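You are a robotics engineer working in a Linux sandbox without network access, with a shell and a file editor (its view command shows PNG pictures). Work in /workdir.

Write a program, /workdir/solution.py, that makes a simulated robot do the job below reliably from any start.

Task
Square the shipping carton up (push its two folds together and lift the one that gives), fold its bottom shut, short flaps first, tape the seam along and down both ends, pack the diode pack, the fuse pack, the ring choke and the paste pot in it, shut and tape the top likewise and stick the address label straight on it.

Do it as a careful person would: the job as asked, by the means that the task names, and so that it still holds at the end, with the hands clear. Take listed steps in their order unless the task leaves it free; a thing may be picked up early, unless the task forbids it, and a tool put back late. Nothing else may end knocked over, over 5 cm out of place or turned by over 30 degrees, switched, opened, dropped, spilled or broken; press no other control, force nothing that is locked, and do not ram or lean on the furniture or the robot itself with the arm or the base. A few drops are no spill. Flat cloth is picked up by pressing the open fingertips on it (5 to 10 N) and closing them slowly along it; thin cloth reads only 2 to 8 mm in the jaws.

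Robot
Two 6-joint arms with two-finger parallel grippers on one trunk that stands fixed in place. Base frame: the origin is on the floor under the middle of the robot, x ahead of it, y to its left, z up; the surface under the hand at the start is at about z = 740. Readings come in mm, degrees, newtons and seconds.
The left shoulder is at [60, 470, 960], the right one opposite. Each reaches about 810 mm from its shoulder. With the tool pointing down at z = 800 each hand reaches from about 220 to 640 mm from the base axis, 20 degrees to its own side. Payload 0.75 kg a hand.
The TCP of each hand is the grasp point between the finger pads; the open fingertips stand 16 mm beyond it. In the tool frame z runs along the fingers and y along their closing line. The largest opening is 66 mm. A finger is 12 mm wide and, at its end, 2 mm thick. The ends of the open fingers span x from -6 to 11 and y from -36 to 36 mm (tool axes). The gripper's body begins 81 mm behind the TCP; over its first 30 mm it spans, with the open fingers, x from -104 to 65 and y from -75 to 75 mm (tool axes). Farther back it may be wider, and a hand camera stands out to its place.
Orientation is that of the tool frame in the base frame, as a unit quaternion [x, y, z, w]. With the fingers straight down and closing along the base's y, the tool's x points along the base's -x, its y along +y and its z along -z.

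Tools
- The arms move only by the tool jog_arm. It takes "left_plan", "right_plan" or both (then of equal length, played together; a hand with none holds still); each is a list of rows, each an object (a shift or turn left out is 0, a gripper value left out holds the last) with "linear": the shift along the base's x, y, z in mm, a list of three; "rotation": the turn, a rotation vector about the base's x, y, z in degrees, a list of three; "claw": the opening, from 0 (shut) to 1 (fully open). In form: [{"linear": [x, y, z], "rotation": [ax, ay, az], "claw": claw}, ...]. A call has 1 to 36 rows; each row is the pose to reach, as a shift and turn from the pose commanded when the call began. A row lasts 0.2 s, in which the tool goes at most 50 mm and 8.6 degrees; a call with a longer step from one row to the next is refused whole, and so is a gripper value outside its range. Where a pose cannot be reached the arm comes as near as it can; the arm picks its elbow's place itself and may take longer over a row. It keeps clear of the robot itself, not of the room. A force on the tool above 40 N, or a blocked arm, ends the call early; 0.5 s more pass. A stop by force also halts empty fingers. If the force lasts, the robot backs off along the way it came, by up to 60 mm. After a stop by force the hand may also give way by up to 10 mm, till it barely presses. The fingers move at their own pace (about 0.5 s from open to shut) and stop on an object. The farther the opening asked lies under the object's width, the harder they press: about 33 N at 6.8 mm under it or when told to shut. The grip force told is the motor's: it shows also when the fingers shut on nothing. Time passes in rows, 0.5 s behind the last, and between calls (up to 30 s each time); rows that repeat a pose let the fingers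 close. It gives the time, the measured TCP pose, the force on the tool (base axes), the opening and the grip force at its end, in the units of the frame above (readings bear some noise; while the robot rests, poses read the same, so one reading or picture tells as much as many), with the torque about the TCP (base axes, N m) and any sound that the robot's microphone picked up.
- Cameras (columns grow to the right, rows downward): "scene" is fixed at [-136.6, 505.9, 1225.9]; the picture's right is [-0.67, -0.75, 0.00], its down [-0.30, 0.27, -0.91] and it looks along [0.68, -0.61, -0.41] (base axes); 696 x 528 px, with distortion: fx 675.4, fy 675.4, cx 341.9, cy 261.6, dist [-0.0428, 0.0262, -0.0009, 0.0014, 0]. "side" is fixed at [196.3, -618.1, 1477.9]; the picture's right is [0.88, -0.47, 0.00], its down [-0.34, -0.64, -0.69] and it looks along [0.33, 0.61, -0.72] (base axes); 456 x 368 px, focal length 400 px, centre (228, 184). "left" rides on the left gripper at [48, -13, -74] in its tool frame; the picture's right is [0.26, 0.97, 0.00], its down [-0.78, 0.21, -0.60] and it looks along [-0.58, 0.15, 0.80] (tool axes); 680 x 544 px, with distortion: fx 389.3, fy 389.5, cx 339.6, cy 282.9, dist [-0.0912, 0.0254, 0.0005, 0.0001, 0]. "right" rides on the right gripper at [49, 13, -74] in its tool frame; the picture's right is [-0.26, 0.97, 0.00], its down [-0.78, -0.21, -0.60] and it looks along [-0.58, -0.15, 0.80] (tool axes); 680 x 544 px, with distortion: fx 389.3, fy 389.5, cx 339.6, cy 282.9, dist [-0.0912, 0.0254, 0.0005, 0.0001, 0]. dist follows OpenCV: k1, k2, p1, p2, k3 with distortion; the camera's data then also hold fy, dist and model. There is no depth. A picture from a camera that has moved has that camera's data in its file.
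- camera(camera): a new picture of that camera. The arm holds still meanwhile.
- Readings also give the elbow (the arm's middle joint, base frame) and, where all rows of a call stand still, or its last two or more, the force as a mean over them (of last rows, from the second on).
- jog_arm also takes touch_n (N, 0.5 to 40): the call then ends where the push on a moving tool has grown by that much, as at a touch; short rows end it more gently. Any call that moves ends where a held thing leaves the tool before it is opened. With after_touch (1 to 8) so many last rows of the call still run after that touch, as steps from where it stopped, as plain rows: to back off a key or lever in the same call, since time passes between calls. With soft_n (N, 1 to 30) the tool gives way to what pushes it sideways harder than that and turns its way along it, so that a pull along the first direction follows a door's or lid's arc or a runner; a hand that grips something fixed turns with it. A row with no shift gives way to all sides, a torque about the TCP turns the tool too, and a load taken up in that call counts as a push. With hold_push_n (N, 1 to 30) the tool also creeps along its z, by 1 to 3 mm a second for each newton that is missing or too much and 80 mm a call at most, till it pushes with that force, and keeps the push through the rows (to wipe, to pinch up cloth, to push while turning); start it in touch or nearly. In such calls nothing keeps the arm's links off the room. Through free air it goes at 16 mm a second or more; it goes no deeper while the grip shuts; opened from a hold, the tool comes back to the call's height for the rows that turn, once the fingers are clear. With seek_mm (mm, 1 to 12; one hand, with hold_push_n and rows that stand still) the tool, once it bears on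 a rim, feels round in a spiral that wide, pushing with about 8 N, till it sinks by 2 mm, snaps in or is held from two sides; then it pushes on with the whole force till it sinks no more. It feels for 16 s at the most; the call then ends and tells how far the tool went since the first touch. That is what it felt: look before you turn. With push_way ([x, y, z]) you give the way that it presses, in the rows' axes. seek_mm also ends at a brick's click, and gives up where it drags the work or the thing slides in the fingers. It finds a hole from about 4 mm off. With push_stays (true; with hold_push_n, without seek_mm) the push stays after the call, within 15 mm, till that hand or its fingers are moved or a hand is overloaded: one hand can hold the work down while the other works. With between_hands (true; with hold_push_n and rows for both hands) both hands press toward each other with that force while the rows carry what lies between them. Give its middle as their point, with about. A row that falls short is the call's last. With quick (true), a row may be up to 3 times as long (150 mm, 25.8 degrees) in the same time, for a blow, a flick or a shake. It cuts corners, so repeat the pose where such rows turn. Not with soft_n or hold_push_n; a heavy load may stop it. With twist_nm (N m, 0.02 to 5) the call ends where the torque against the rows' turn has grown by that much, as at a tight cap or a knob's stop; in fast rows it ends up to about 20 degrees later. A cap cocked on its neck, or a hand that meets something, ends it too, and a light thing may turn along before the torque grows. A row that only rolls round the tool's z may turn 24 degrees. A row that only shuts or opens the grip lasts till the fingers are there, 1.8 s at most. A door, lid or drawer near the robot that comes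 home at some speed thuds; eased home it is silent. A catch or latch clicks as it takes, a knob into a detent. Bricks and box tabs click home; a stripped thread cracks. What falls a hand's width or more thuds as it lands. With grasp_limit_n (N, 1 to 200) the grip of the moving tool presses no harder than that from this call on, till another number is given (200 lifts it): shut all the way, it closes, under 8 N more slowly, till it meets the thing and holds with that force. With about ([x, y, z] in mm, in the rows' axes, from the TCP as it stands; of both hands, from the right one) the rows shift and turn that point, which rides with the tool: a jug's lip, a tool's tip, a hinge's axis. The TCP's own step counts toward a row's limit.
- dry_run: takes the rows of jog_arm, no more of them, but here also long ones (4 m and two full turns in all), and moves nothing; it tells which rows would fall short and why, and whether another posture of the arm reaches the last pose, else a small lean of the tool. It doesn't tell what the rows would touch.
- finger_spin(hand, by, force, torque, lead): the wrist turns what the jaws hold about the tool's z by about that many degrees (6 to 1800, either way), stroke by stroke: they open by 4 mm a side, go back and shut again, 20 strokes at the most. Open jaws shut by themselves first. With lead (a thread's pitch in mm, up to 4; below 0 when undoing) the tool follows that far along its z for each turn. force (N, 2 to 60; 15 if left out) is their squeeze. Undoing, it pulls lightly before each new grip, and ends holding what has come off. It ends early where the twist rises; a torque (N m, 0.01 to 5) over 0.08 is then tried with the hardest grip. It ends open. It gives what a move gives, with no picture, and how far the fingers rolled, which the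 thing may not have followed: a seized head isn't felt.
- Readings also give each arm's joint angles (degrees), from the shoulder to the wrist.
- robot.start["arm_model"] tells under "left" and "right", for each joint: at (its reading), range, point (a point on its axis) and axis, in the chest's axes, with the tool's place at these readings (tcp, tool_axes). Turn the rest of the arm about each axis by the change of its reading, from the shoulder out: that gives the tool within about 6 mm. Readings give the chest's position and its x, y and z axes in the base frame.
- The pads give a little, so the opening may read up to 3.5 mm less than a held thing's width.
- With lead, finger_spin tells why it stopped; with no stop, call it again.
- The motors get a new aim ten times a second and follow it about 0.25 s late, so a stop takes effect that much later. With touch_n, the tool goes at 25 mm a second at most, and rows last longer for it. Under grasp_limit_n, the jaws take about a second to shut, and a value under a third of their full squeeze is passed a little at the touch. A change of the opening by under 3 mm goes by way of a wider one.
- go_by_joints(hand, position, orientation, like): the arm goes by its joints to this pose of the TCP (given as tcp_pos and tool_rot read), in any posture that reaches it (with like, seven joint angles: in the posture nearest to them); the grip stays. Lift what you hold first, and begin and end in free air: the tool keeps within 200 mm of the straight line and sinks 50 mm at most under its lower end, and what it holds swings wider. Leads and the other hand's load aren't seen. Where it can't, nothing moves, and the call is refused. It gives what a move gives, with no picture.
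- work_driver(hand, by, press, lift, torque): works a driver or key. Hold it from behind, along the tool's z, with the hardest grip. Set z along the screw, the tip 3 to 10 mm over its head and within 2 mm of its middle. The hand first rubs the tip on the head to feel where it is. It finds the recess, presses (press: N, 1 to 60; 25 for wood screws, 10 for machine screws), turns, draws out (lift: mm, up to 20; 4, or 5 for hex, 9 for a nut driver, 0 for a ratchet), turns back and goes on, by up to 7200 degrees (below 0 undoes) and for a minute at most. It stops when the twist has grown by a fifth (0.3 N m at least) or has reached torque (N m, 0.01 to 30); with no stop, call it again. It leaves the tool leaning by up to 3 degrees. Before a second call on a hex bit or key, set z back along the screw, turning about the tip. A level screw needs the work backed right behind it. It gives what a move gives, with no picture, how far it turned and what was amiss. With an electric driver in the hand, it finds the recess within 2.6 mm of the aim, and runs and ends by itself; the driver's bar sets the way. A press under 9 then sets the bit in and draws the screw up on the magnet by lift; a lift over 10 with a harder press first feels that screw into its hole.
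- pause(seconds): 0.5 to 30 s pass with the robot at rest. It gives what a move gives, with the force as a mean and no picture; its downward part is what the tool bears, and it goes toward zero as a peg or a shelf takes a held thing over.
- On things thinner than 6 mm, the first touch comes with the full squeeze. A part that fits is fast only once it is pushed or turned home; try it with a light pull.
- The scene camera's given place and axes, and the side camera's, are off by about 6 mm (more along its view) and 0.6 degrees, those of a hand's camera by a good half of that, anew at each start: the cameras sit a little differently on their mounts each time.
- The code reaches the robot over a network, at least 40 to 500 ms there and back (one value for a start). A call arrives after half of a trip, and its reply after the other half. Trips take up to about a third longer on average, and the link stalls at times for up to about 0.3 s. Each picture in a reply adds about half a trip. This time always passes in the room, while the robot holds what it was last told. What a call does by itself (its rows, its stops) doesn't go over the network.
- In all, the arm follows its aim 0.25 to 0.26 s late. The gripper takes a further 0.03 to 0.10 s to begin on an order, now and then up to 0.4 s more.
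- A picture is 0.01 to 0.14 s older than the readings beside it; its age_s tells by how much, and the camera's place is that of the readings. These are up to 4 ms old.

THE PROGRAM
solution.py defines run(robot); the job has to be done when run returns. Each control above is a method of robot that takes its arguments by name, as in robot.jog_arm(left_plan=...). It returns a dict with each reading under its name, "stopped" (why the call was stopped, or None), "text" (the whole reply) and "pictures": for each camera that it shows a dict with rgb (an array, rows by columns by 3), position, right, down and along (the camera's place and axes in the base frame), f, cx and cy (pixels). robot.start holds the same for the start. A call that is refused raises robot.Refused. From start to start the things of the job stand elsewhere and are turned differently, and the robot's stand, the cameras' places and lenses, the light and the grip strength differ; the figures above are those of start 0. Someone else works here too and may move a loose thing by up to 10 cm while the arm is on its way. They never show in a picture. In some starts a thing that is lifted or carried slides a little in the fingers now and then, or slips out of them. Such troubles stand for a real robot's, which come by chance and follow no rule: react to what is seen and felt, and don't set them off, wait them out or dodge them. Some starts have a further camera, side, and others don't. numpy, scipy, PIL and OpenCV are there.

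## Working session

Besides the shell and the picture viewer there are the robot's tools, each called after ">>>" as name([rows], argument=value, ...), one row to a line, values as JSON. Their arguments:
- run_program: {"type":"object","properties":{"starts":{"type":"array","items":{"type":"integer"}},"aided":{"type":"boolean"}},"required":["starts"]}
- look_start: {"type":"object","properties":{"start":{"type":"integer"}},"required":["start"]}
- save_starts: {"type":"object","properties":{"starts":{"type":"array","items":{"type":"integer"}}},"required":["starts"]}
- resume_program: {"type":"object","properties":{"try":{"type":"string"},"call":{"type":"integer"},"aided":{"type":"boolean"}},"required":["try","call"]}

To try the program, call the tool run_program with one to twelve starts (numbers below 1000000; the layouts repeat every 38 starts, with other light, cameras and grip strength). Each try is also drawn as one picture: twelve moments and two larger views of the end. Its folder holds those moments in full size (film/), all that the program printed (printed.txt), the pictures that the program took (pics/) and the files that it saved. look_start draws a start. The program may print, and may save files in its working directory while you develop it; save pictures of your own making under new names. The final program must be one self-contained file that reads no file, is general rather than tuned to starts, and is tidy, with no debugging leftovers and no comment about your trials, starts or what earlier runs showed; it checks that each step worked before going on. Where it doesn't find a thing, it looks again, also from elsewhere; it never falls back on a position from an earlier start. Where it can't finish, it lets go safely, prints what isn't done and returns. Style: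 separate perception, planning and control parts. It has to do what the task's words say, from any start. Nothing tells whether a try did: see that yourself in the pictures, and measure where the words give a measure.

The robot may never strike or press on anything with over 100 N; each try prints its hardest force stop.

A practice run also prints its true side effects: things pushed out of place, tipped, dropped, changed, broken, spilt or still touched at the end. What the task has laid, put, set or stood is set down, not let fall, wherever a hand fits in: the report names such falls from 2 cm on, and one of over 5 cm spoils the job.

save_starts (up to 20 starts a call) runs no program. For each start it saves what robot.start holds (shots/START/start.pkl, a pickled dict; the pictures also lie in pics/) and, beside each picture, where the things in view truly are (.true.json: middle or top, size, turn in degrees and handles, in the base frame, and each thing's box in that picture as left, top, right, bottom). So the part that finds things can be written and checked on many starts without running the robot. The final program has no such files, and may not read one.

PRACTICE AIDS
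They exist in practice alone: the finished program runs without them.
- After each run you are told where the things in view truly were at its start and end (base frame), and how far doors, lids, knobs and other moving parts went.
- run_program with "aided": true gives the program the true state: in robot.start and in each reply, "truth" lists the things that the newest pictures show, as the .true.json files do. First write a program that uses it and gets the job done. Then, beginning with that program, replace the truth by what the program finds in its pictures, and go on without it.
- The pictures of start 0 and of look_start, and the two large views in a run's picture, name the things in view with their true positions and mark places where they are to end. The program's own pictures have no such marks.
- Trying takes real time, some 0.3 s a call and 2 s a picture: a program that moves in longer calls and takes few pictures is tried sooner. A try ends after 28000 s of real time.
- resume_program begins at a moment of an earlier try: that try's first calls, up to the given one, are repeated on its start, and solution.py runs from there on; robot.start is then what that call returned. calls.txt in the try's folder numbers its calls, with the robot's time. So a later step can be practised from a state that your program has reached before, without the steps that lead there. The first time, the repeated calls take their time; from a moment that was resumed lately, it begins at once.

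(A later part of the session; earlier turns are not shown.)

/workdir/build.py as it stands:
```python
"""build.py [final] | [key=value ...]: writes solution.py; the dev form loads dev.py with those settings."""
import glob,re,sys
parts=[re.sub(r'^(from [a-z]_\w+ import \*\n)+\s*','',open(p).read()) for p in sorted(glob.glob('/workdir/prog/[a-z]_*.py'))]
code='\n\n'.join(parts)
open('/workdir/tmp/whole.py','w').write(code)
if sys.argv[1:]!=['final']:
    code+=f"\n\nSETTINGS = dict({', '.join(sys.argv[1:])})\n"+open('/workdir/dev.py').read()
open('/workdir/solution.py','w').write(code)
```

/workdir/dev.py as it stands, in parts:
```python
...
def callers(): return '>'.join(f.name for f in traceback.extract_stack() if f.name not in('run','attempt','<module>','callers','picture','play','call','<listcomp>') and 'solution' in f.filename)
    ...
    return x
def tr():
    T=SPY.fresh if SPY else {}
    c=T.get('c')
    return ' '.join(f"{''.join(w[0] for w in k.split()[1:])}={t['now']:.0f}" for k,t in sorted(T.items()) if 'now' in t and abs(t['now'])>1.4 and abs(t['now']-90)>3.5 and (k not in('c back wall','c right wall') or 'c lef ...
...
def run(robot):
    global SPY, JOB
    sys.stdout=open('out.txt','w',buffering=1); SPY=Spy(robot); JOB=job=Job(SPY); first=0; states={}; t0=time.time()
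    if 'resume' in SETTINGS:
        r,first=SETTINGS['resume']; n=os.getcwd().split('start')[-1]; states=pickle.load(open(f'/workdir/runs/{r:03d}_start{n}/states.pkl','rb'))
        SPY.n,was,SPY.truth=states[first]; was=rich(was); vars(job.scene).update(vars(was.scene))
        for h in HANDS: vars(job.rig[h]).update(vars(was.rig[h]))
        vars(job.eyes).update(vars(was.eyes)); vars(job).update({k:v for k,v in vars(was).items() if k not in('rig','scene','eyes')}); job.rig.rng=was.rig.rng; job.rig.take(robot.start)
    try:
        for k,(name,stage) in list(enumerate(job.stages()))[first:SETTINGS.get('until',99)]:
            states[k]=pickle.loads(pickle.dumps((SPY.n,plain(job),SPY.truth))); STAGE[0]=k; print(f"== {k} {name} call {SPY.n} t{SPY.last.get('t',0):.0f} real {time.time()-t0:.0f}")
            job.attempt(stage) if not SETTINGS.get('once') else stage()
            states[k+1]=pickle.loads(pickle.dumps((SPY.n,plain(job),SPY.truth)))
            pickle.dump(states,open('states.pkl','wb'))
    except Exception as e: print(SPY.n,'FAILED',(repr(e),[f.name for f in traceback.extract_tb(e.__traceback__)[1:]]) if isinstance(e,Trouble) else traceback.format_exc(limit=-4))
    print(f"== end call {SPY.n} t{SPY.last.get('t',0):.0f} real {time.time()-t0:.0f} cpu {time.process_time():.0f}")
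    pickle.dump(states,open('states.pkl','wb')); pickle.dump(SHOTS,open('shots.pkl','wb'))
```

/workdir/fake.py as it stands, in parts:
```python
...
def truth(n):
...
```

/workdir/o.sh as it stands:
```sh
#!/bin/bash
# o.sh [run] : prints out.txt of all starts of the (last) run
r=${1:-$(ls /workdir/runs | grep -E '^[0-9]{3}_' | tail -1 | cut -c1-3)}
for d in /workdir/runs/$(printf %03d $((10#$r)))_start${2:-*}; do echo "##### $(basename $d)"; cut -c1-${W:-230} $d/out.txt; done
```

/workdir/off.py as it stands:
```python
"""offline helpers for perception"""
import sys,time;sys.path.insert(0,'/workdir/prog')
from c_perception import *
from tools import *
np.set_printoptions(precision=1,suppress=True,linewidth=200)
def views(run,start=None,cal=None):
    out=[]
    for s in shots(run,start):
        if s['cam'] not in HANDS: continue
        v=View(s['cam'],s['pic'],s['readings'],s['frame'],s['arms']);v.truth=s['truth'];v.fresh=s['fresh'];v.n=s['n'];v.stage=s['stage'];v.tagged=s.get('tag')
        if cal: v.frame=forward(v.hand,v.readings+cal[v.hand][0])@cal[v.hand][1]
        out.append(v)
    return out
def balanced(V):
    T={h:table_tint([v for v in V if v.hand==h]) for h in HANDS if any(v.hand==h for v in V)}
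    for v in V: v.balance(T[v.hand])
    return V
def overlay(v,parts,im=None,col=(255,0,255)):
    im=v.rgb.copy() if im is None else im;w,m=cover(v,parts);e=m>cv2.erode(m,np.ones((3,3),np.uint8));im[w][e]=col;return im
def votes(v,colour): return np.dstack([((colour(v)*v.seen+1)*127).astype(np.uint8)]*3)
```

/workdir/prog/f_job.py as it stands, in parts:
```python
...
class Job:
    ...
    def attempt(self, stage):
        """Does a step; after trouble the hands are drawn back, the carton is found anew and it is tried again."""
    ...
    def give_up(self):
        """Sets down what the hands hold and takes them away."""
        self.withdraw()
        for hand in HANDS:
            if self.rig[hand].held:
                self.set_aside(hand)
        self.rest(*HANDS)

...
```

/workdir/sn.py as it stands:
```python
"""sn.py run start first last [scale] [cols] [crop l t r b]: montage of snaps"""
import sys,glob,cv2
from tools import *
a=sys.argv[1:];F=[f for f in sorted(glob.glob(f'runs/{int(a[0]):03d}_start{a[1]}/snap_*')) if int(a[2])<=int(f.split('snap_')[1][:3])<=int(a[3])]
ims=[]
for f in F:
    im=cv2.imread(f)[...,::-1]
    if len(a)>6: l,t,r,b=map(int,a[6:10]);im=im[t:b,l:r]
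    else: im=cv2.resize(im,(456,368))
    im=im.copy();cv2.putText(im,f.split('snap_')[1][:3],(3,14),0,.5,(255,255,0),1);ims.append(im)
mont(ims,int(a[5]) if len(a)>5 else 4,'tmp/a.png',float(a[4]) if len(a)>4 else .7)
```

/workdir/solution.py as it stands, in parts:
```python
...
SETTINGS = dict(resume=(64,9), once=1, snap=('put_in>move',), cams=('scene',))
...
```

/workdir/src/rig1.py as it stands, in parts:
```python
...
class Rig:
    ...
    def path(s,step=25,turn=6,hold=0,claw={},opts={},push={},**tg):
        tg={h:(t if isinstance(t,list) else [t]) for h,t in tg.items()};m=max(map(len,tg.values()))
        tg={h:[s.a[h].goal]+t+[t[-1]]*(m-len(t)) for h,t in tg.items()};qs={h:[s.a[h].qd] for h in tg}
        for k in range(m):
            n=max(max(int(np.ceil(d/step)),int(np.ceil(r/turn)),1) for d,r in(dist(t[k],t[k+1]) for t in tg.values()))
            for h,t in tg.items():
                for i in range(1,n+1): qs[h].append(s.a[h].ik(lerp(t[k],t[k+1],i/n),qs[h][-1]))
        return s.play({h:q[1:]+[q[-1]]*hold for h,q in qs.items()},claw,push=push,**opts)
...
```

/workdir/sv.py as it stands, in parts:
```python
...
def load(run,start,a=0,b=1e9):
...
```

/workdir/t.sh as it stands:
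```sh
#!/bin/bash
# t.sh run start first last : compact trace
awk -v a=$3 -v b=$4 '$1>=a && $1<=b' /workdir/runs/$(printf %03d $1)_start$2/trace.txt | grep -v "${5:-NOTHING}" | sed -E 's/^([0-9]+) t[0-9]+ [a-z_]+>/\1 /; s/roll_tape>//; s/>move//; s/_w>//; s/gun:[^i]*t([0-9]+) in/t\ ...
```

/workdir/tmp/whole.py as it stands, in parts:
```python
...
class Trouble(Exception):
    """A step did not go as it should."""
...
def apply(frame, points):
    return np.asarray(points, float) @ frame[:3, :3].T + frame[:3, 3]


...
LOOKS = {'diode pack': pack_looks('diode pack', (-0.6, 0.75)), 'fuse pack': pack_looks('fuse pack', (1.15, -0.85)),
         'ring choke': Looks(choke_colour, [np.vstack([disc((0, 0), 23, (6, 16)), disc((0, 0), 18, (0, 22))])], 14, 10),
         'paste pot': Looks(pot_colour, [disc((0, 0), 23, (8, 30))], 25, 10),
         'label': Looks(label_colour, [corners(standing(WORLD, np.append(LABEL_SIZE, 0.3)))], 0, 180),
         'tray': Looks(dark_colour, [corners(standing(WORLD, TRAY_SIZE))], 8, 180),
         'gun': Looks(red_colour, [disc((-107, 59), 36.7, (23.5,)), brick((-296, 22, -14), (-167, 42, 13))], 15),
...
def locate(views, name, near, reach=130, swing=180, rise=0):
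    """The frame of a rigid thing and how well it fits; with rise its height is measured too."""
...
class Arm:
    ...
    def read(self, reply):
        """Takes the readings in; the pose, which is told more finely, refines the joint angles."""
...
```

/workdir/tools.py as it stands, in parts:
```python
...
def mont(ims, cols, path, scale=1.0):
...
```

```bash
cd /workdir; ls -la --time-style=full-iso runs/06[345]_start0/{solution.py,out.txt,film.png} | awk '{print $7,$9}'; sed -n '210,216p;236,244p' runs/064_start0/calls.txt | cut -c1-200; sed -n '210,216p;236,244p' runs/065_start0/calls.txt | cut -c1-200; ./t.sh 64 0 213 275 'settle\|see_carton' | cut -c1-200
```

```text
00:00:00.000000000 runs/063_start0/film.png
01:58:17.161227267 runs/063_start0/out.txt
01:48:44.127833554 runs/063_start0/solution.py
00:00:00.000000000 runs/064_start0/film.png
02:09:24.649250271 runs/064_start0/out.txt
02:00:00.921355624 runs/064_start0/solution.py
00:00:00.000000000 runs/065_start0/film.png
02:19:12.057270516 runs/065_start0/out.txt
02:11:27.843896293 runs/065_start0/solution.py
210 553.8 s jog_arm
211 554.0 s camera
212 557.7 s jog_arm
213 557.5 s camera
214 561.1 s jog_arm
215 564.2 s jog_arm
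216 564.3 s camera
236 608.0 s jog_arm
237 611.8 s jog_arm
238 613.8 s jog_arm
239 614.9 s jog_arm
240 617.4 s jog_arm
241 618.6 s jog_arm
242 620.9 s jog_arm
243 624.6 s jog_arm
244 626.5 s jog_arm
210 553.8 s jog_arm
211 554.0 s camera
212 557.7 s jog_arm
213 557.5 s camera
214 561.1 s jog_arm
215 564.2 s jog_arm
216 564.3 s camera
236 607.9 s jog_arm
237 611.7 s jog_arm
238 613.8 s jog_arm
239 614.8 s jog_arm
240 617.3 s jog_arm
241 618.6 s jog_arm
242 620.9 s jog_arm
243 624.5 s jog_arm
244 626.4 s jog_arm
214 shut_seam>rest>travel |l [328 371 996] e[2 -1 -2] F[8 -4 1] g65.9/0 bbf=53 fbf=53 c[399 -240 856]y-3t90 
215 shut_seam>travel |r [471 -163 972] e[1 0 -2] F[-12 -8 -4] g66.1/0 bbf=53 btf=2 fbf=53 c[399 -240 856]y-3t90 
220 shut_seam |r [469 -162 904] e[-1 1 -1] F[5 4 19] g64.5/0 btf=2 c[399 -240 856]y-3t90 
221 shut_seam>press_top>travel |l [355 -159 940] e[-5 -1 2] F[-6 15 0] g65.9/0 btf=2 c[399 -240 856]y-3t90 
222 shut_seam>press_top |l [357 -160 907] e[-3 -1 -1] F[-3 6 16] g65.9/0 c[399 -240 856]y-3t90 
223 shut_seam |r [471 -161 971] e[1 2 -4] F[1 0 -5] g66.1/0 btf=2 c[399 -240 856]y-3t90 
226 fetch_gun>find>look>travel |r [368 -471 978] e[-1 -1 -1] F[1 0 4] g66.1/0 btf=2 c[399 -240 856]y-3t90 
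228 fetch_gun>travel |r [426 -486 820] e[-4 3 -3] F[-3 0 3] g43.8/0 btf=2 c[399 -240 856]y-3t90 t0 tool[-41 9 66] M-0.02
230 fetch_gun |r [430 -488 756] e[-1 0 1] F[2 0 3] g43.8/0 btf=2 c[399 -240 856]y-3t90 t0 tool[-38 12 3] M0.07
232 fetch_gun |r [432 -490 741] e[1 -1 -1] F[-7 0 4] g43.8/0 btf=2 c[399 -240 856]y-3t90 t0 tool[-37 14 -12] M0.04
233 fetch_gun>close>stay |r [433 -490 742] e[2 -1 -1] F[-6 1 1] g19.8/33 btf=2 c[399 -240 856]y-3t90 t0 tool[-36 13 -11] M-0.06
234 fetch_gun |r [471 -343 858] e[2 0 0] F[-12 -1 -3] g19.6/33 btf=2 c[399 -240 856]y-3t90 t34 tool[-47 7 -12] M0.01
235 fetch_gun |r [532 -495 947] e[2 -2 -2] F[-8 5 -1] g19.6/33 btf=2 c[399 -240 856]y-3t90 t90 tool[-47 12 -23] M0.10
236 fetch_gun |r [533 -495 992] e[4 -2 -2] F[2 -2 -10] g19.6/33 btf=2 c[399 -240 856]y-3t90 t90 tool[-46 12 -23] M0.09
237 move |r [561 -249 1066] e[1 1 3] F[-12 -1 -3] g19.6/33 c[399 -240 856]y-3t90 t90 tool[-45 14 -22] M0.07
238 roll |r [560 -139 1066] e[0 1 3] F[-13 -3 -3] g19.6/33 c[399 -240 856]y-3t90 t90 tool[-45 14 -22] M0.05
240 press>roll |r [544 -141 1057] e[4 -1 -6] F[20 4 -9] g19.6/33 c[399 -240 856]y-3t90 t90 tool[-45 15 -22] M-0.66 heard: rip
241 press>roll |r [544 -141 1057] e[3 -1 -6] F[11 2 -10] g19.8/33 c[399 -240 856]y-3t90 t90 tool[-45 15 -21] M-0.86
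242 lay>roll |r [546 -140 1089] e[5 -1 -6] F[8 0 -12] g19.8/33 c[399 -240 856]y-3t90 t90 tool[-46 15 -21] M-0.79 heard: rip
243 roll |r [522 -139 1118] e[5 -1 -5] F[16 3 -6] g19.7/33 c[399 -240 856]y-3t90 t91 tool[-46 14 -21] M0.08
244 roll |r [520 -140 1108] e[3 -2 -3] F[-9 -2 7] g19.7/32 btf=2 c[399 -240 856]y-3t90 t90 tool[-46 15 -21] M0.28 heard: rip
245 lay_top><genexpr>>lay>roll |r [480 -141 1108] e[5 -5 0] F[9 2 4] g19.7/33 c[399 -240 856]y-3t90 t90 tool[-45 15 -21] M-0.01 heard: rip
246 lay_top><genexpr>>lay>roll |r [435 -139 1108] e[5 -4 1] F[9 1 5] g19.7/33 c[399 -240 856]y-3t90 t90 tool[-45 15 -20] M0.03 heard: rip
247 lift_off |l [359 -160 916] e[-1 -2 -4] F[0 -1 -4] g65.9/0 btf=2 c[399 -240 856]y-3t90 t90 tool[-45 16 -20] M0.02
248 lift_off |l [352 -159 950] e[2 -1 -8] F[1 -4 -6] g65.9/0 btf=2 c[399 -240 856]y-3t90 t90 tool[-45 15 -20] M0.02
249 press_top>travel |l [404 -106 935] e[3 2 -3] F[0 -2 4] g0.3/26 btf=2 c[399 -240 856]y-3t90 t90 tool[-45 15 -21] M0.05
250 press_top |l [401 -108 907] e[0 0 -1] F[-6 7 15] g0.3/26 c[399 -243 856]y-3t90 t90 tool[-45 15 -21] M0.05 heard: rip
251 lay_top><genexpr>>lay>roll |r [373 -136 1108] e[4 -3 0] F[8 1 3] g19.7/33 c[399 -243 856]y-3t90 t90 tool[-45 15 -19] M-0.04 heard: rip, rip, rip
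252 lay_top><genexpr>>lay>roll |r [315 -132 1108] e[5 -3 0] F[8 2 4] g19.7/33 c[399 -243 856]y-3t90 t90 tool[-45 15 -19] M-0.04 heard: rip, rip
253 roll |r [308 -132 1121] e[4 -2 -2] F[2 1 -10] g19.7/34 c[399 -243 856]y-3t90 t90 tool[-45 15 -18] M0.19
255 roll |r [120 -122 1002] e[3 -1 -5] F[1 1 3] g19.7/33 c[399 -244 856]y-3t90 t89 tool[-43 16 -15] M0.28
256 press>roll |r [136 -124 1002] e[4 -2 -5] F[-3 -3 -4] g19.7/33 c[399 -244 856]y-3t90 t89 tool[-44 16 -16] M0.58
257 press>roll |r [137 -124 1003] e[5 -2 -4] F[-5 -2 -3] g19.7/33 c[399 -244 856]y-3t90 t90 tool[-43 16 -17] M0.70 heard: rip
258 press>roll |r [139 -124 1004] e[7 -1 -3] F[-8 -4 1] g20.0/33 c[401 -243 856]y-3t90 t90 tool[-44 14 -17] M0.86
259 press>roll |r [140 -124 1002] e[8 -2 -5] F[-6 0 -11] g19.8/33 c[402 -243 856]y-2t90 t90 tool[-44 15 -17] M0.97
260 lay>roll |r [141 -124 967] e[9 -2 -4] F[-6 2 5] g20.1/33 c[403 -243 856]y-2t90 t91 tool[-44 14 -17] M0.89 heard: rip
261 roll |r [251 -129 1049] e[3 -2 -1] F[-7 -3 -4] g20.2/33 c[403 -243 856]y-2t90 t90 tool[-45 12 -20] M0.40 heard: snap
262 roll |r [238 -129 1163] e[3 -3 0] F[1 3 -9] g19.8/33 c[403 -243 856]y-2t90 t89 tool[-45 12 -19] M0.17
263 lift_off |l [403 -109 915] e[2 0 -6] F[2 -2 -6] g0.3/26 c[403 -242 856]y-2t90 t89 tool[-46 13 -19] M0.18
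264 lift_off |l [403 -108 952] e[2 0 -7] F[2 -3 -6] g0.3/26 c[403 -242 856]y-2t90 t89 tool[-45 13 -19] M0.19
265 return_gun |r [533 -496 993] e[4 -3 -1] F[-8 6 -1] g19.8/34 c[403 -242 856]y-2t90 t89 tool[-47 10 -26] M0.04
266 return_gun |r [479 -340 861] e[2 -2 -3] F[14 2 -6] g19.6/33 c[403 -242 856]y-2t90 t39 tool[-49 6 -12] M0.19
267 return_gun |r [433 -490 741] e[3 -1 -1] F[4 -1 10] g19.5/33 c[403 -242 856]y-2t90 t1 tool[-37 11 -12] M-0.04
268 return_gun>stay |r [431 -482 741] e[0 7 -2] F[2 4 12] g42.7/0 c[403 -242 856]y-2t90 t0 tool[-37 3 -12] M0.19
269 return_gun>leave |r [432 -491 820] e[2 -2 -3] F[1 1 -7] g43.5/0 c[403 -242 856]y-2t90 t0 tool[-38 12 67] M0.05
270 return_gun>find>look>travel |r [373 -470 978] e[2 0 0] F[3 0 -4] g65.5/0 c[403 -242 856]y-2t90 
```

```bash
cd /workdir && cat fake.py tmp/mklay.py; python - <<'E'
import re
s=open('dev.py').read()
s=s.replace("""            job.attempt(stage) if not SETTINGS.get('once') else stage()
""","""            try: job.attempt(stage) if not SETTINGS.get('once') else stage()
            except Trouble as e:
                if k not in SETTINGS.get('goon',()): raise
                print(SPY.n,'SKIPPED',repr(e)); job.give_up()
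""")
s=s.replace("def tr():","""_trouble=Trouble.__init__
def _t(self,*a): _trouble(self,*a); self.where=f'{SPY.n if SPY else 0} {callers()}'
Trouble.__init__=_t
Trouble.__str__=lambda self: f'TROUBLE {self.args[0].args[0] if isinstance(self.args[0],Trouble) else self.args[0]} @ {self.where}'
def tr():""")
open('dev.py','w').write(s)
E
python build.py "resume=(54,7)" tries=2 "goon=(9,10,11,12)" "snap=('put_in>move','stick_label>move','peel_label>move')" "cams=('scene',)"
```

```text
"""Offline stand-in for the robot: the arms simply go where they are told."""
import sys,pickle,time,traceback,os
os.system('cd /workdir; cp solution.py tmp/keep.py; python build.py final; cp tmp/keep.py solution.py') if __name__=='__main__' and 'nobuild' not in os.environ else 0
G={};exec(compile(open('/workdir/tmp/whole.py').read(),'/workdir/tmp/whole.py','exec'),G);globals().update({k:v for k,v in G.items() if k!='__name__'})
np.set_printoptions(precision=1,suppress=True,linewidth=200)
LAY=pickle.load(open('/workdir/tmp/layouts.pkl','rb'))
class Fake:
    class Refused(Exception): pass
    def __init__(s,n): s.start=pickle.load(open(f'/workdir/shots/{n}/start.pkl','rb'))
COUNT=dict(calls=0,rows=0,pics=0);VERBOSE='v' in os.environ
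def play(self,rows,gaps=None,pushes=None):
    n=max(map(len,rows.values()));COUNT['calls']+=(n+35)//36;COUNT['rows']+=n
    for h,w in rows.items():
        a=self[h];w=np.array(w);m=joint_margin(w).min()
        if m<-3: print('   margin',h,round(m),w[joint_margin(w).argmin()].round(),[f.name for f in traceback.extract_stack()[-5:-2]])
        tools=[a.aim(q,0,np.zeros(6)) for q in np.vstack([a.target,w])]
        d=np.max([apart(p,q) for p,q in zip(tools,tools[1:])],axis=0)
        if d[0]>48 or d[1]>8.3: print('   step',h,d,[f.name for f in traceback.extract_stack()[-5:-2]])
        a.target=w[-1];a.readings=w[-1]-a.offsets
        if gaps and h in gaps: a.opening=gaps[h];a.gap=gaps[h] or (22 if a.held and a.held[0]=='gun' else 40)
    self.heard+='rip'
def picture(self,c): COUNT['pics']+=1
def feel_down(self,*hands): self.move(**{h:shifted(self[h].goal,-6*Z) for h in hands})
Rig.play=play;Rig.picture=picture;Rig.wait=lambda s,t:None;Rig.feel_down=feel_down
def truth(n):
    T=LAY[n];F={}
    def fr(k,z,dy=0): return flat_pose(*T[k]['centre'][:2],z,T[k]['yaw']+dy)
    F['flat carton']=fr('c',740)@pose(None,(70,0,0))
    F['label']=fr('address label',815,90) if 'address label' in T else fr('label feeder',815,90)@pose(None,(-26,0,0)) if 'label feeder' in T else flat_pose(344,214,815,0)
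    have=[k for k in GOODS if k in T]
    off={'diode pack':(-42,38),'fuse pack':(55,38),'ring choke':(-45,-38),'paste pot':(50,-38)}
    F['tray']=fr('goods tray',740) if 'goods tray' in T else fr(have[0],740)@pose(None,(*(-np.array(off[have[0]])),0)) if have else flat_pose(560,200,740,-83)
    for k in GOODS: F[k]=fr(k,745) if k in T else F['tray']@pose(None,(*off[k],5))
    if 'red tape gun' in T: F['gun']=fr('red tape gun',769)@pose(None,(142.6,-47.5,0))
    else: F['gun']=flat_pose(480,min(flat_carton(F['flat carton']).points()[:,1].min()-95,-440),769,8)@pose(None,(142.6,-47.5,0))
    F['card']=[block(flat_pose(*(np.array(T['carton leaflet']['centre'][:2])-(96,0) if 'carton leaflet' in T else (680,-110)),740,0)@pose(rot_y(30)),(0,-225,-20),(40,225,305))]
    F['edge']=flat_pose({3:278,9:222,15:230,16:284,27:228,34:272}.get(n,260),-200,740,0)
    return F
def make(n):
    F=truth(n);job=Job(Fake(n))
    def cal(): job.scene.card=F['card']
    job.calibrate=cal
    def find(self,name,near,hands,reach=130,swing=180,rise=0,distance=340,wanted=2,views=()):
        views=[];first=job.scene.carton is None
        for (side,far),hand in zip(VIEWPOINTS,itertools.cycle(hands)):
            views+=self.look(hand,apply(near,LOOKS[name].centre),side,66,distance*far)
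            if len(views)>=wanted: return (F[name] if first else near),views
        raise Trouble('cannot look at '+name)
    Eyes.find=find
    G['locate']=lambda views,name,near,*a:(F[name] if job.scene.carton is None else near,1)
    G['locate_carton']=lambda views,c,*a:(c,1 if views else -1)
    G['roller_force']=lambda *a:6.4;G['find_edge']=lambda *a:F['edge'];G['giving_way']=lambda v,m:m;G['share_of']=lambda *a:1
    for k in dir(Eyes):
        if k.startswith('confirm'): setattr(Eyes,k,lambda *a,**k:COUNT.update(pics=COUNT['pics']+1))
    return job
def rich(x):
    if isinstance(x,tuple) and len(x)==3 and isinstance(x[0],str) and x[0]=='@':
        o=object.__new__(G[x[1]]); vars(o).update({k:rich(v) for k,v in x[2].items()}); return o
    if isinstance(x,dict): return {k:rich(v) for k,v in x.items()}
    if isinstance(x,list): return [rich(v) for v in x]
    return x
def resumed(run,n,k):
    job=make(n%38);was=rich(pickle.load(open(f'/workdir/runs/{run:03d}_start{n}/states.pkl','rb'))[k][1]);vars(job.scene).update(vars(was.scene))
    for h in HANDS: vars(job.rig[h]).update(vars(was.rig[h]))
    vars(job.eyes).update(vars(was.eyes)); vars(job).update({k:v for k,v in vars(was).items() if k not in('rig','scene','eyes')});return job
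def gaps(job,h):
    a=job.rig[h];c,r=arm_balls(h,a.target,a.tool_balls());o=job.rig[OTHER[h]].balls()
    return a.target.round(),{k:round(float(block_gaps(c,r,v))) for k,v in job.scene.solids().items() if block_gaps(c,r,v)<40},round(float(ball_gaps(c,r,*o)))
def where(c): return f'({c.middle[0]:.0f},{c.middle[1]:.0f},{yaw_of(c.frame):.0f})' if c is not None else ''
if __name__=='__main__':
    for k in ('drag','draw','carry'):
        def w(self,goal,f=getattr(Job,k),k=k):
            LOG.append(k+where(goal));return f(self,goal)
        setattr(Job,k,w)
    for n in map(int,sys.argv[1:]):
        job=make(n);t0=time.process_time();LOG=[]
        for k in COUNT: COUNT[k]=0
        for k,(name,stage) in enumerate(job.stages()):
            t=time.process_time()
            try: stage()
            except Exception as e:
                print(n,'FAIL',k,name,LOG,traceback.format_exc(limit=-3) if not isinstance(e,Trouble) or VERBOSE else (e,[f.name for f in traceback.extract_tb(e.__traceback__)[1:]]));pickle.dump(G['vars'](job.scene) if 0 else 0,open('/dev/null','wb'));break
            LOG.append(f'[{k}:{time.process_time()-t:.0f}s]')
        else: print(n,'ok',' '.join(LOG),COUNT,f'{time.process_time()-t0:.0f}s')
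import sys,pickle,glob,os;sys.path.insert(0,'/workdir')
from tools import *
L=pickle.load(open('/workdir/tmp/layouts.pkl','rb'))
for n in L:
    if 'shipping carton' in L[n]: L[n]['c']=L[n]['shipping carton']
KEEP=('c','red tape gun','goods tray','label feeder','address label','carton leaflet','diode pack','fuse pack','ring choke','paste pot')
for d in sorted(glob.glob('/workdir/runs/*_start*')):
    if int(os.path.basename(d)[:3])<50 or not os.path.exists(d+'/shots.pkl'): continue
    n=int(d.split('start')[1])%38
    if 'red tape gun' in L[n]: continue
    for s in pickle.load(open(d+'/shots.pkl','rb')):
        if s['stage']<2: L[n].update({k:v for k,v in s['truth'].items() if k in KEEP})
L[0].setdefault('red tape gun',dict(centre=[466,-466,769],yaw=15))
pickle.dump(L,open('/workdir/tmp/layouts.pkl','wb'))
for n in L: print(n,[(k[:4],*np.array(L[n][k]['centre'][:2],int).tolist(),int(L[n][k]['yaw'])) for k in KEEP[:4]+KEEP[5:7] if k in L[n]])
```

>>> resume_program(try="054_start0", call=213, aided=true)

```text
start 0: the program ran to its end; ended at 1926 s after 640 calls; force stops 1, the hardest at 41 N; side effects: parcel back top is still touched; parcel front top is still touched; parcel gun is still touched; picture: runs/066_start0/film.png
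truly, at the start (base frame, mm): shipping carton middle [476.0, -103.0, 742.0], turned -80.0 degrees; diode pack middle [593.0, 246.0, 759.0], turned -83.0 degrees; shipping carton inside top [437.0, -110.0, 813.0], turned -80.0 degrees; fuse pack middle [604.0, 150.0, 760.0], turned -83.0 degrees; ring choke middle [517.0, 240.0, 756.0], turned -83.0 degrees; paste pot middle [528.0, 146.0, 760.0], turned -83.0 degrees; address label middle [344.0, 214.0, 815.0], turned -93.0 degrees; label feeder middle [370.0, 213.0, 777.0], turned -93.0 degrees; shipping carton left bottom flap middle [395.0, -87.0, 748.0], turned to 0.0 degrees (shut 90.0, open 0.0); shipping carton front bottom flap middle [396.0, -117.0, 742.0], turned to 0.0 degrees (shut 90.0, open 0.0); shipping carton left wall middle [471.0, -74.0, 748.0], turned to 2.0 degrees (shut 90.0, open 0.0); shipping carton back bottom flap middle [419.0, -255.0, 751.0], turned to 0.0 degrees (shut 90.0, open 0.0); goods tray middle [560.0, 200.0, 746.0], turned -83.0 degrees; shipping carton left top flap middle [548.0, -61.0, 748.0], turned to 0.0 degrees (shut 90.0, open 0.0); shipping carton right bottom flap middle [428.0, -284.0, 744.0], turned to -0.0 degrees (shut 90.0, open 0.0); shipping carton back wall middle [499.0, -241.0, 751.0], turned to 178.0 degrees (shut 90.0, open 0.0)
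truly, at the end (base frame, mm): shipping carton middle [420.0, -233.0, 787.0], turned 177.0 degrees; diode pack middle [446.0, -136.0, 760.0], turned -92.0 degrees; fuse pack middle [389.0, -125.0, 762.0], turned -94.0 degrees; ring choke middle [348.0, -27.0, 751.0], turned -50.0 degrees; paste pot middle [385.0, -204.0, 762.0], turned -109.0 degrees; address label middle [344.0, 214.0, 815.0], turned -93.0 degrees; shipping carton right top flap middle [357.0, -158.0, 829.0], turned to 90.0 degrees (shut 90.0, open 0.0); shipping carton right wall middle [321.0, -156.0, 787.0], turned to 89.8 degrees (shut 90.0, open 0.0); shipping carton back top flap middle [424.0, -125.0, 833.0], turned to 90.3 degrees (shut 90.0, open 0.0); red tape gun middle [571.0, -148.0, 970.0], turned 37.0 degrees; shipping carton front top flap middle [421.0, -197.0, 833.0], turned to 90.3 degrees (shut 90.0, open 0.0); shipping carton right bottom flap middle [357.0, -158.0, 745.0], turned to 89.7 degrees (shut 90.0, open 0.0); shipping carton back wall middle [426.0, -89.0, 787.0], turned to 90.2 degrees (shut 90.0, open 0.0); shipping carton back bottom flap middle [424.0, -125.0, 742.0], turned to 90.0 degrees (shut 90.0, open 0.0); shipping carton front bottom flap middle [421.0, -197.0, 742.0], turned to 90.0 degrees (shut 90.0, open 0.0); shipping carton left top flap middle [489.0, -164.0, 829.0], turned to 90.0 degrees (shut 90.0, open 0.0)
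truly, parts that move: shipping carton left bottom flap turns from 90 (shut) to 0 (open) degrees: 0 at the start, 0 to 90 on the way, 89.7 at the end; shipping carton front bottom flap turns from 90 (shut) to 0 (open) degrees: 0 at the start, 0 to 90.4 on the way, 90 at the end; shipping carton left wall turns from 90 (shut) to 0 (open) degrees: 2 at the start, 2 to 90.1 on the way, 89.9 at the end; shipping carton back bottom flap turns from 90 (shut) to 0 (open) degrees: 0 at the start, 0 to 90.3 on the way, 90 at the end; shipping carton left top flap turns from 90 (shut) to 0 (open) degrees: 0 at the start, 0 to 126.1 on the way, 90 at the end; shipping carton right bottom flap turns from 90 (shut) to 0 (open) degrees: -0 at the start, -0 to 90 on the way, 89.7 at the end; shipping carton back wall turns from 90 (shut) to 0 (open) degrees: 178 at the start, 89.9 to 178 on the way, 90.2 at the end; shipping carton back top flap turns from 90 (shut) to 0 (open) degrees: 1.9 at the start, -2.2 to 90.4 on the way, 90.3 at the end
```

```bash
cd /workdir; ./o.sh 66 0 | cut -c1-220
```

```text
##### 066_start0
== 7 taping the bottom call 213 t558 real 0
225   see mine[ 409 -232  856]y-3 sk90 up[90 90 90 90] -> mine[ 405 -232  856]y-3 sk90 up[90 90 90 90] | true  c[ 399 -241  856]y-3t90
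247 !! ['heard: rip, rip']
252 !! ['heard: rip, rip, rip']
253 !! ['heard: rip, rip, rip']
264 !! ['heard: rip, rip']
265 !! ['heard: rip, snap']
278   see mine[ 405 -232  856]y-3 sk90 up[90 90 90 90] -> mine[ 413 -235  856]y-2 sk90 up[90 90 92 92] | true  c[ 405 -242  856]y-2t90
== 8 turning the carton over call 278 t0 real 308
278   carry [ 414. -164.] -2
295   see mine[ 413 -235  844]y-2 sk90 up[90 90 90 90] -> mine[ 401 -227  844]y-32 sk90 up[90 90 90 90] | true  c[ 397 -234  843]y57t87
295   carry [ 440. -166.] 148
313   see mine[ 401 -227  789]y148 sk90 up[90 90 90 90] -> mine[ 400 -231  789]y150 sk90 up[90 90 90 90] | true btf=2 ftf=2 c[ 396 -238  787]y149t90
== 9 packing the diode pack call 313 t0 real 455
313   draw [ 436. -244.] -10
327   see mine[ 424 -315  789]y-10 sk90 up[0 0 0 0] -> mine[ 419 -315  789]y-10 sk90 up[0 0 0 0] | true btf=2 c[ 418 -323  787]y169t90
370   see mine[ 419 -315  789]y-10 sk90 up[0 0 0 0] -> mine[ 418 -315  789]y-10 sk90 up[0 0 0 0] | true btf=2 c[ 418 -323  787]y169t90
== 10 packing the fuse pack call 372 t0 real 640
415   see mine[ 418 -315  789]y-10 sk90 up[0 0 0 0] -> mine[ 423 -317  789]y-9 sk90 up[0 0 0 0] | true  c[ 420 -324  787]y169t90
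== 11 packing the ring choke call 417 t0 real 777
TROUBLE the ring choke was not found @ 445 pack>fetch_good>find_good>find>_t
451   see mine[ 423 -317  789]y-9 sk90 up[0 0 0 0] -> mine[ 424 -315  789]y-10 sk90 up[0 0 5 4] | true  c[ 420 -324  787]y169t90
TROUBLE the ring choke was not found @ 462 pack>fetch_good>find_good>find>_t
462 SKIPPED Trouble(Trouble('the ring choke was not found'))
== 12 packing the paste pot call 466 t1093 real 925
TROUBLE the paste pot is not where it was seen @ 477 pack>fetch_good>take>confirm>_t
483   see mine[ 424 -315  789]y-10 sk90 up[0 0 5 4] -> mine[ 421 -315  789]y-10 sk90 up[0 0 5 4] | true  c[ 420 -324  787]y169t90
TROUBLE the paste pot is not where it was seen @ 494 pack>fetch_good>take>confirm>_t
500   see mine[ 421 -315  789]y-10 sk90 up[0 0 5 4] -> mine[ 422 -315  789]y-10 sk90 up[0 0 4 5] | true  c[ 420 -324  787]y169t90
543   see mine[ 422 -315  789]y-10 sk90 up[0 0 4 5] -> mine[ 422 -315  789]y-10 sk90 up[0 0 4 5] | true  c[ 421 -324  787]y169t90
== 13 folding the short top flaps call 545 t0 real 1140
545   draw [ 480. -120.] -70
TROUBLE the carton is not where it was seen @ 548 fold_short_flaps>bring>_w>draw>approach>confirm_carton>_t
554   see mine[ 422 -315  789]y-10 sk90 up[0 0 4 5] -> mine[ 422 -315  789]y-10 sk90 up[0 0 1 5] | true  c[ 421 -324  787]y169t90
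554   draw [ 480. -120.] -70
TROUBLE the carton is not where it was seen @ 557 fold_short_flaps>bring>_w>draw>approach>confirm_carton>_t
563   see mine[ 422 -315  789]y-10 sk90 up[0 0 1 5] -> mine[ 422 -315  789]y-10 sk90 up[0 0 1 5] | true  c[ 421 -324  787]y169t90
563   draw [ 480. -120.] -70
575   see mine[ 413 -145  789]y-70 sk90 up[0 0 1 5] -> mine[ 414 -145  789]y-69 sk90 up[0 0 1 5] | true  c[ 411 -156  787]y109t90
591   see mine[ 414 -145  789]y-69 sk90 up[73 73  0  0] -> mine[ 413 -144  789]y-69 sk90 up[92 75  0  0] | true ltf=75 rtf=68 c[ 411 -155  787]y109t90
== 14 folding the long top flaps call 591 t0 real 1285
591   draw [ 420. -146.] 0
607   see mine[ 420 -218  789]y0 sk90 up[73 73  0  0] -> mine[ 422 -221  789]y-1 sk90 up[73 73  0  0] | true ltf=75 rtf=68 c[ 421 -228  787]y177t90
634 !! ['stopped in row 5 (right hand): the force on the tool passed its limit at 41 N (the readings are from after the stop); the commanded pose is now the measured one']
TROUBLE stopped in row 5 (right hand): the force on the tool passed its limit at 41 N (the readings are from after the stop); the commanded pose is now the measured one @ 634 fold_long_flaps>fold_long_flap>move>_t
642   see mine[ 422 -221  789]y-1 sk90 up[90 90 90  0] -> mine[ 398 -284  789]y-3 sk90 up[90 90 92  0] | true btf=2 ltf=75 rtf=68 c[ 392 -291  787]y175t90
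642   carry [ 420. -170.] -5
659   see mine[ 414 -241  789]y-5 sk90 up[90 90 92  0] -> mine[ 410 -243  789]y1 sk90 up[90 90 92  0] | true ltf=75 rtf=68 c[ 406 -250  787]y-180t90
695   see mine[ 410 -243  789]y1 sk90 up[88 88 52 52] -> mine[ 409 -244  789]y1 sk90 up[88 88 58 56] | true btf=52 ftf=53 c[ 404 -251  787]y180t90
== 15 taping the top call 695 t0 real 1589
695   carry [ 432. -148.] -4
715   see mine[ 427 -220  789]y-4 sk90 up[88 88 58 56] -> mine[ 428 -221  789]y1 sk90 up[88 88 58 56] | true btf=52 ftf=52 c[ 423 -229  787]y180t90
728   see mine[ 428 -221  789]y1 sk90 up[90 90 90 90] -> mine[ 424 -222  789]y0 sk90 up[90 90 90 90] | true  c[ 423 -229  787]y180t90
747 !! ['heard: rip, rip']
748 !! ['heard: rip, rip']
753 !! ['heard: rip, rip']
754 !! ['heard: rip, rip']
762 !! ['heard: rip, snap, rip']
TROUBLE the tape tore @ 762 tape>roll_tape>lay>_t
765 !! ['heard: snap']
779   see mine[ 424 -222  789]y0 sk90 up[90 90 90 90] -> mine[ 429 -224  789]y1 sk90 up[90 90 92 92] | true  c[ 424 -230  787]y180t90
779   carry [ 428. -152.] -4
799   see mine[ 423 -224  789]y-4 sk90 up[90 90 92 92] -> mine[ 422 -225  789]y-2 sk90 up[90 90 92 92] | true  c[ 418 -232  787]y177t90
811   see mine[ 422 -225  789]y-2 sk90 up[90 90 90 90] -> mine[ 423 -224  789]y-2 sk90 up[90 90 90 90] | true  c[ 419 -232  787]y177t90
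TROUBLE the tape does not take on the far end @ 853 tape>roll_tape>_t
853 FAILED ("Trouble(Trouble('the tape does not take on the far end'))", ['attempt'])
== end call 853 t1926 real 2133 cpu 92
```

```bash
cd /workdir && ./t.sh 66 0 355 545 'settle\|see_carton\|rest\|withdraw' | grep 'put_in\|take' | sed -E 's/ (btf|ftf)=[0-9]+//g; s/ c\[[^]]*\]y[-0-9]*t[0-9]*//' | cut -c1-170; python sn.py 66 0 355 545 0.9 5 250 100 560 350
```

```text
355 fetch_good>take>close>stay |r [339 1 753] e[-1 1 0] F[-4 -4 4] g43.6/33 
356 fetch_good>take |r [340 0 799] e[0 0 -4] F[5 6 -8] g43.6/33 diode pack:[351 -26 801]y-61t0 intool[26 3 1]
357 put_in>travel |r [454 -209 932] e[1 -1 -5] F[10 5 -2] g43.6/33 diode pack:[446 -239 938]y-102t13 intool[30 2 1]
362 put_in |r [450 -210 804] e[-2 -2 0] F[1 0 3] g43.6/33 diode pack:[442 -239 810]y-101t13 intool[29 3 1]
364 put_in |r [465 -205 767] e[-4 -2 0] F[1 1 3] g43.6/33 diode pack:[457 -235 768]y-101t9 intool[29 2 0]
366 put_in>stay |r [464 -205 767] e[-4 -2 -1] F[0 0 2] g52.2/0 diode pack:[457 -235 761]y-101t7 intool[33 3 5]
367 put_in |r [451 -209 938] e[-2 -1 0] F[1 0 -5] g52.2/0 
376 fetch_good>take>travel |l [597 178 804] e[2 1 1] F[-14 6 3] g60.2/0 
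381 fetch_good>take |l [604 156 757] e[1 1 3] F[-14 6 4] g60.2/0 
383 fetch_good>take>close>stay |l [605 154 753] e[1 0 0] F[-1 0 2] g41.6/33 
384 fetch_good>take |l [602 155 796] e[-1 1 -8] F[8 -3 -8] g41.5/33 fuse pack:[603 151 803]y-80t1 intool[10 1 11]
396 fetch_good>take>travel |r [401 -35 800] e[0 -1 -1] F[2 1 3] g60.2/0 
398 fetch_good>take |r [401 -5 757] e[0 2 4] F[-3 -3 4] g60.2/0 
400 fetch_good>take>close>stay |r [400 -6 753] e[0 1 -1] F[-7 -7 2] g38.9/33 
401 fetch_good>take |r [399 -8 796] e[-1 -1 -7] F[2 2 -8] g38.9/34 fuse pack:[399 -29 799]y-89t1 intool[20 1 4]
402 put_in>travel |r [423 -202 930] e[0 0 -7] F[10 6 -3] g38.9/34 fuse pack:[418 -222 936]y-100t13 intool[21 2 5]
407 put_in |r [420 -199 804] e[-3 3 1] F[-1 -1 2] g38.9/33 fuse pack:[415 -219 809]y-99t13 intool[21 2 5]
409 put_in |r [406 -192 765] e[-4 0 -2] F[-2 -2 4] g38.9/33 fuse pack:[401 -212 768]y-101t9 intool[20 2 3]
411 put_in>stay |r [406 -192 765] e[-4 0 -2] F[-2 0 3] g47.3/0 fuse pack:[401 -212 762]y-101t0 intool[22 1 8]
412 put_in |r [422 -201 938] e[-1 1 0] F[1 0 -5] g47.3/0 
421 fetch_good>take>travel |l [517 264 802] e[2 1 0] F[-10 3 2] g65.9/0 
425 fetch_good>take |l [514 243 751] e[0 -3 2] F[-9 4 4] g65.9/0 
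429 fetch_good>take>close>stay |l [516 247 749] e[2 0 0] F[-10 3 2] g44.2/33 
430 fetch_good>take |l [514 248 796] e[0 1 -3] F[2 -1 -8] g44.2/33 ring choke:[517 241 803]y-83t1 intool[-5 4 12]
476 fetch_good>take>travel |l [521 178 801] e[3 1 2] F[1 -1 3] g66.1/0 
493 fetch_good>take>travel |l [520 180 799] e[0 2 1] F[1 0 3] g66.1/0 
510 fetch_good>take>travel |l [523 179 802] e[0 0 3] F[1 0 3] g66.1/0 
512 fetch_good>take |l [528 149 753] e[1 1 -1] F[-9 5 4] g66.1/0 
514 fetch_good>take>close>stay |l [527 148 753] e[0 -1 0] F[4 -2 0] g42.7/33 
515 fetch_good>take |l [526 148 799] e[-1 -1 -4] F[7 -3 -7] g42.7/33 paste pot:[526 146 806]y-84t0 intool[-2 0 11]
523 fetch_good>take>travel |r [383 -85 803] e[0 0 2] F[-6 -10 2] g66.0/0 
527 fetch_good>take |r [402 -105 756] e[0 -1 2] F[1 1 3] g66.0/0 
529 fetch_good>take>close>stay |r [404 -103 753] e[2 1 0] F[-2 -2 3] g44.2/33 
530 fetch_good>take |r [403 -105 800] e[0 0 -3] F[1 2 -7] g44.2/33 paste pot:[398 -109 802]y-61t1 intool[2 -6 14]
531 put_in>travel |r [411 -280 939] e[1 1 0] F[-8 -5 -2] g44.2/33 paste pot:[408 -283 941]y-118t13 intool[-1 -3 15]
535 put_in |r [409 -281 803] e[-1 0 -2] F[1 1 3] g44.2/33 paste pot:[406 -284 805]y-118t13 intool[-1 -3 16]
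537 put_in |r [393 -287 769] e[1 -1 0] F[-8 -7 2] g44.2/33 paste pot:[389 -289 770]y-117t11 intool[0 -3 17]
539 put_in>stay |r [393 -287 769] e[1 -1 0] F[-7 -5 3] g53.4/0 paste pot:[387 -289 762]y-116t0 intool[4 -4 24]
540 put_in |r [411 -279 939] e[0 2 0] F[1 1 -6] g53.4/0 
```

View /workdir/tmp/a.png

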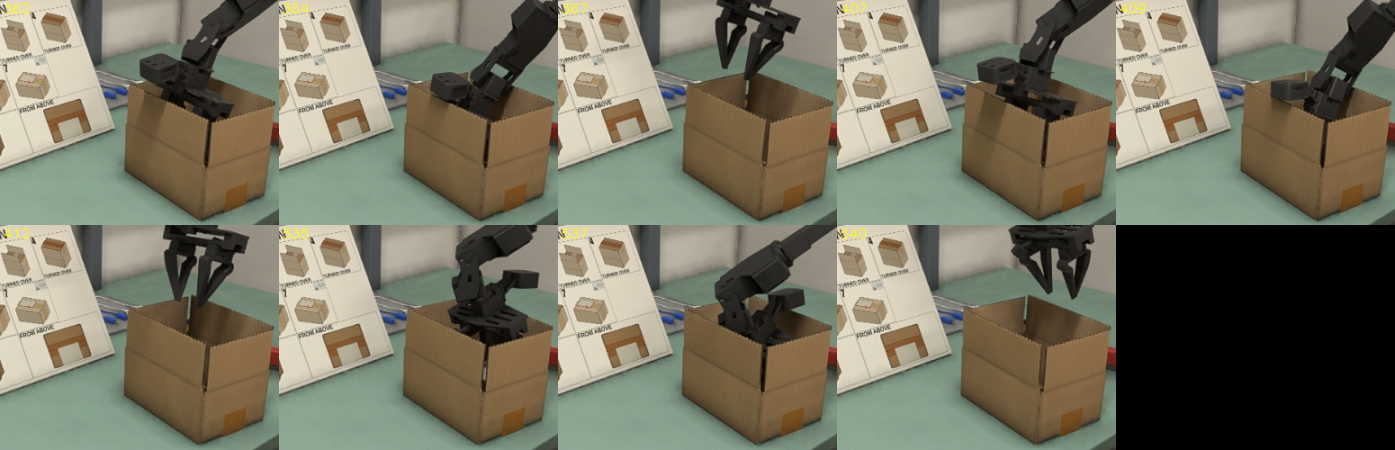

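```bash
cd /workdir && cat > tmp/m.py <<'E'
import sys; sys.path.insert(0,'/workdir')
from sv import *
V=load(66,0,417,526)
ims=[]
for v in V:
    name='ring choke' if v.n<466 else 'paste pot'
    if 'find>look' not in v.tag and 'take>confirm' not in v.tag: continue
    near=v.scene.goods[name]
    f,q=locate([v],name,near,0 if 'confirm' in v.tag else 125)
    print(v.n,v.hand,v.tag[-20:],near[:3,3],f[:3,3],round(q,2),v.truth[name]['centre'])
    if v.n in(419,422,437,439,475,477,522,524):
        ims+= [tag(overlay(v,[apply(f,p) for p in LOOKS[name].parts]),v.n),votes(v,LOOKS[name].colour)]
mont(ims,6,'tmp/a.png',.4)
E
python tmp/m.py
```

```text
420 left _good>find>look>init [515.4 249.2 745.3] [514.  249.2 745.3] 0.63 [517.0, 240.0, 756.0]
422 left od>take>confirm>init [514.  249.2 745.3] [514.  248.9 745.3] 0.63 [517.0, 240.0, 756.0]
437 right _good>find>look>init [349.  -20.  740.3] [351.6 -15.9 740.3] 0.38 [348.0, -27.0, 751.0]
439 right _good>find>look>init [349.  -20.  740.3] [349.4 -14.8 740.3] 0.23 [348.0, -27.0, 751.0]
441 right _good>find>look>init [349.  -20.  740.3] [351.2 -18.5 740.3] 0.44 [348.0, -27.0, 751.0]
443 right _good>find>look>init [349.  -20.  740.3] [350.5 -15.9 740.3] 0.36 [348.0, -27.0, 751.0]
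445 right _good>find>look>init [349.  -20.  740.3] [415.  106.  740.3] -1.0 [348.0, -27.0, 751.0]
454 right _good>find>look>init [349.  -20.  740.3] [351.2 -16.6 740.3] 0.33 [348.0, -27.0, 751.0]
456 right _good>find>look>init [349.  -20.  740.3] [349.2 -15.5 740.3] 0.23 [348.0, -27.0, 751.0]
458 right _good>find>look>init [349.  -20.  740.3] [352.  -18.9 740.3] 0.41 [348.0, -27.0, 751.0]
460 right _good>find>look>init [349.  -20.  740.3] [352.  -16.3 740.3] 0.31 [348.0, -27.0, 751.0]
462 right _good>find>look>init [349.  -20.  740.3] [413.  106.  740.3] -1.0 [348.0, -27.0, 751.0]
469 left _good>find>look>init [526.2 154.8 745.3] [526.6 155.  745.3] 0.4 [528.0, 146.0, 760.0]
471 left _good>find>look>init [526.2 154.8 745.3] [524.8 154.8 745.3] 0.37 [528.0, 146.0, 760.0]
473 left _good>find>look>init [526.2 154.8 745.3] [525.2 155.1 745.3] 0.61 [528.0, 146.0, 760.0]
475 left _good>find>look>init [526.2 154.8 745.3] [526.2 154.8 745.3] 0.58 [528.0, 146.0, 760.0]
477 left od>take>confirm>init [525.2 155.1 745.3] [528.6 148.  745.3] 0.29 [528.0, 146.0, 760.0]
486 left _good>find>look>init [525.2 155.1 745.3] [528.2 154.4 745.3] 0.27 [528.0, 146.0, 760.0]
488 left _good>find>look>init [525.2 155.1 745.3] [524.6 155.4 745.3] 0.36 [528.0, 146.0, 760.0]
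490 left _good>find>look>init [525.2 155.1 745.3] [525.6 155.1 745.3] 0.64 [528.0, 146.0, 760.0]
492 left _good>find>look>init [525.2 155.1 745.3] [525.2 155.1 745.3] 0.59 [528.0, 146.0, 760.0]
494 left od>take>confirm>init [525.2 155.1 745.3] [528.2 147.6 745.3] 0.28 [528.0, 146.0, 760.0]
503 left _good>find>look>init [525.2 155.1 745.3] [526.8 155.1 745.3] 0.4 [528.0, 146.0, 760.0]
505 left _good>find>look>init [525.2 155.1 745.3] [525.4 155.8 745.3] 0.35 [528.0, 146.0, 760.0]
507 left _good>find>look>init [525.2 155.1 745.3] [526.  155.9 745.3] 0.61 [528.0, 146.0, 760.0]
509 left _good>find>look>init [525.2 155.1 745.3] [526.  155.9 745.3] 0.56 [528.0, 146.0, 760.0]
522 right _good>find>look>init [ 400.  -100.   740.3] [ 398.9 -100.8  740.3] 0.53 [397.0, -109.0, 755.0]
```

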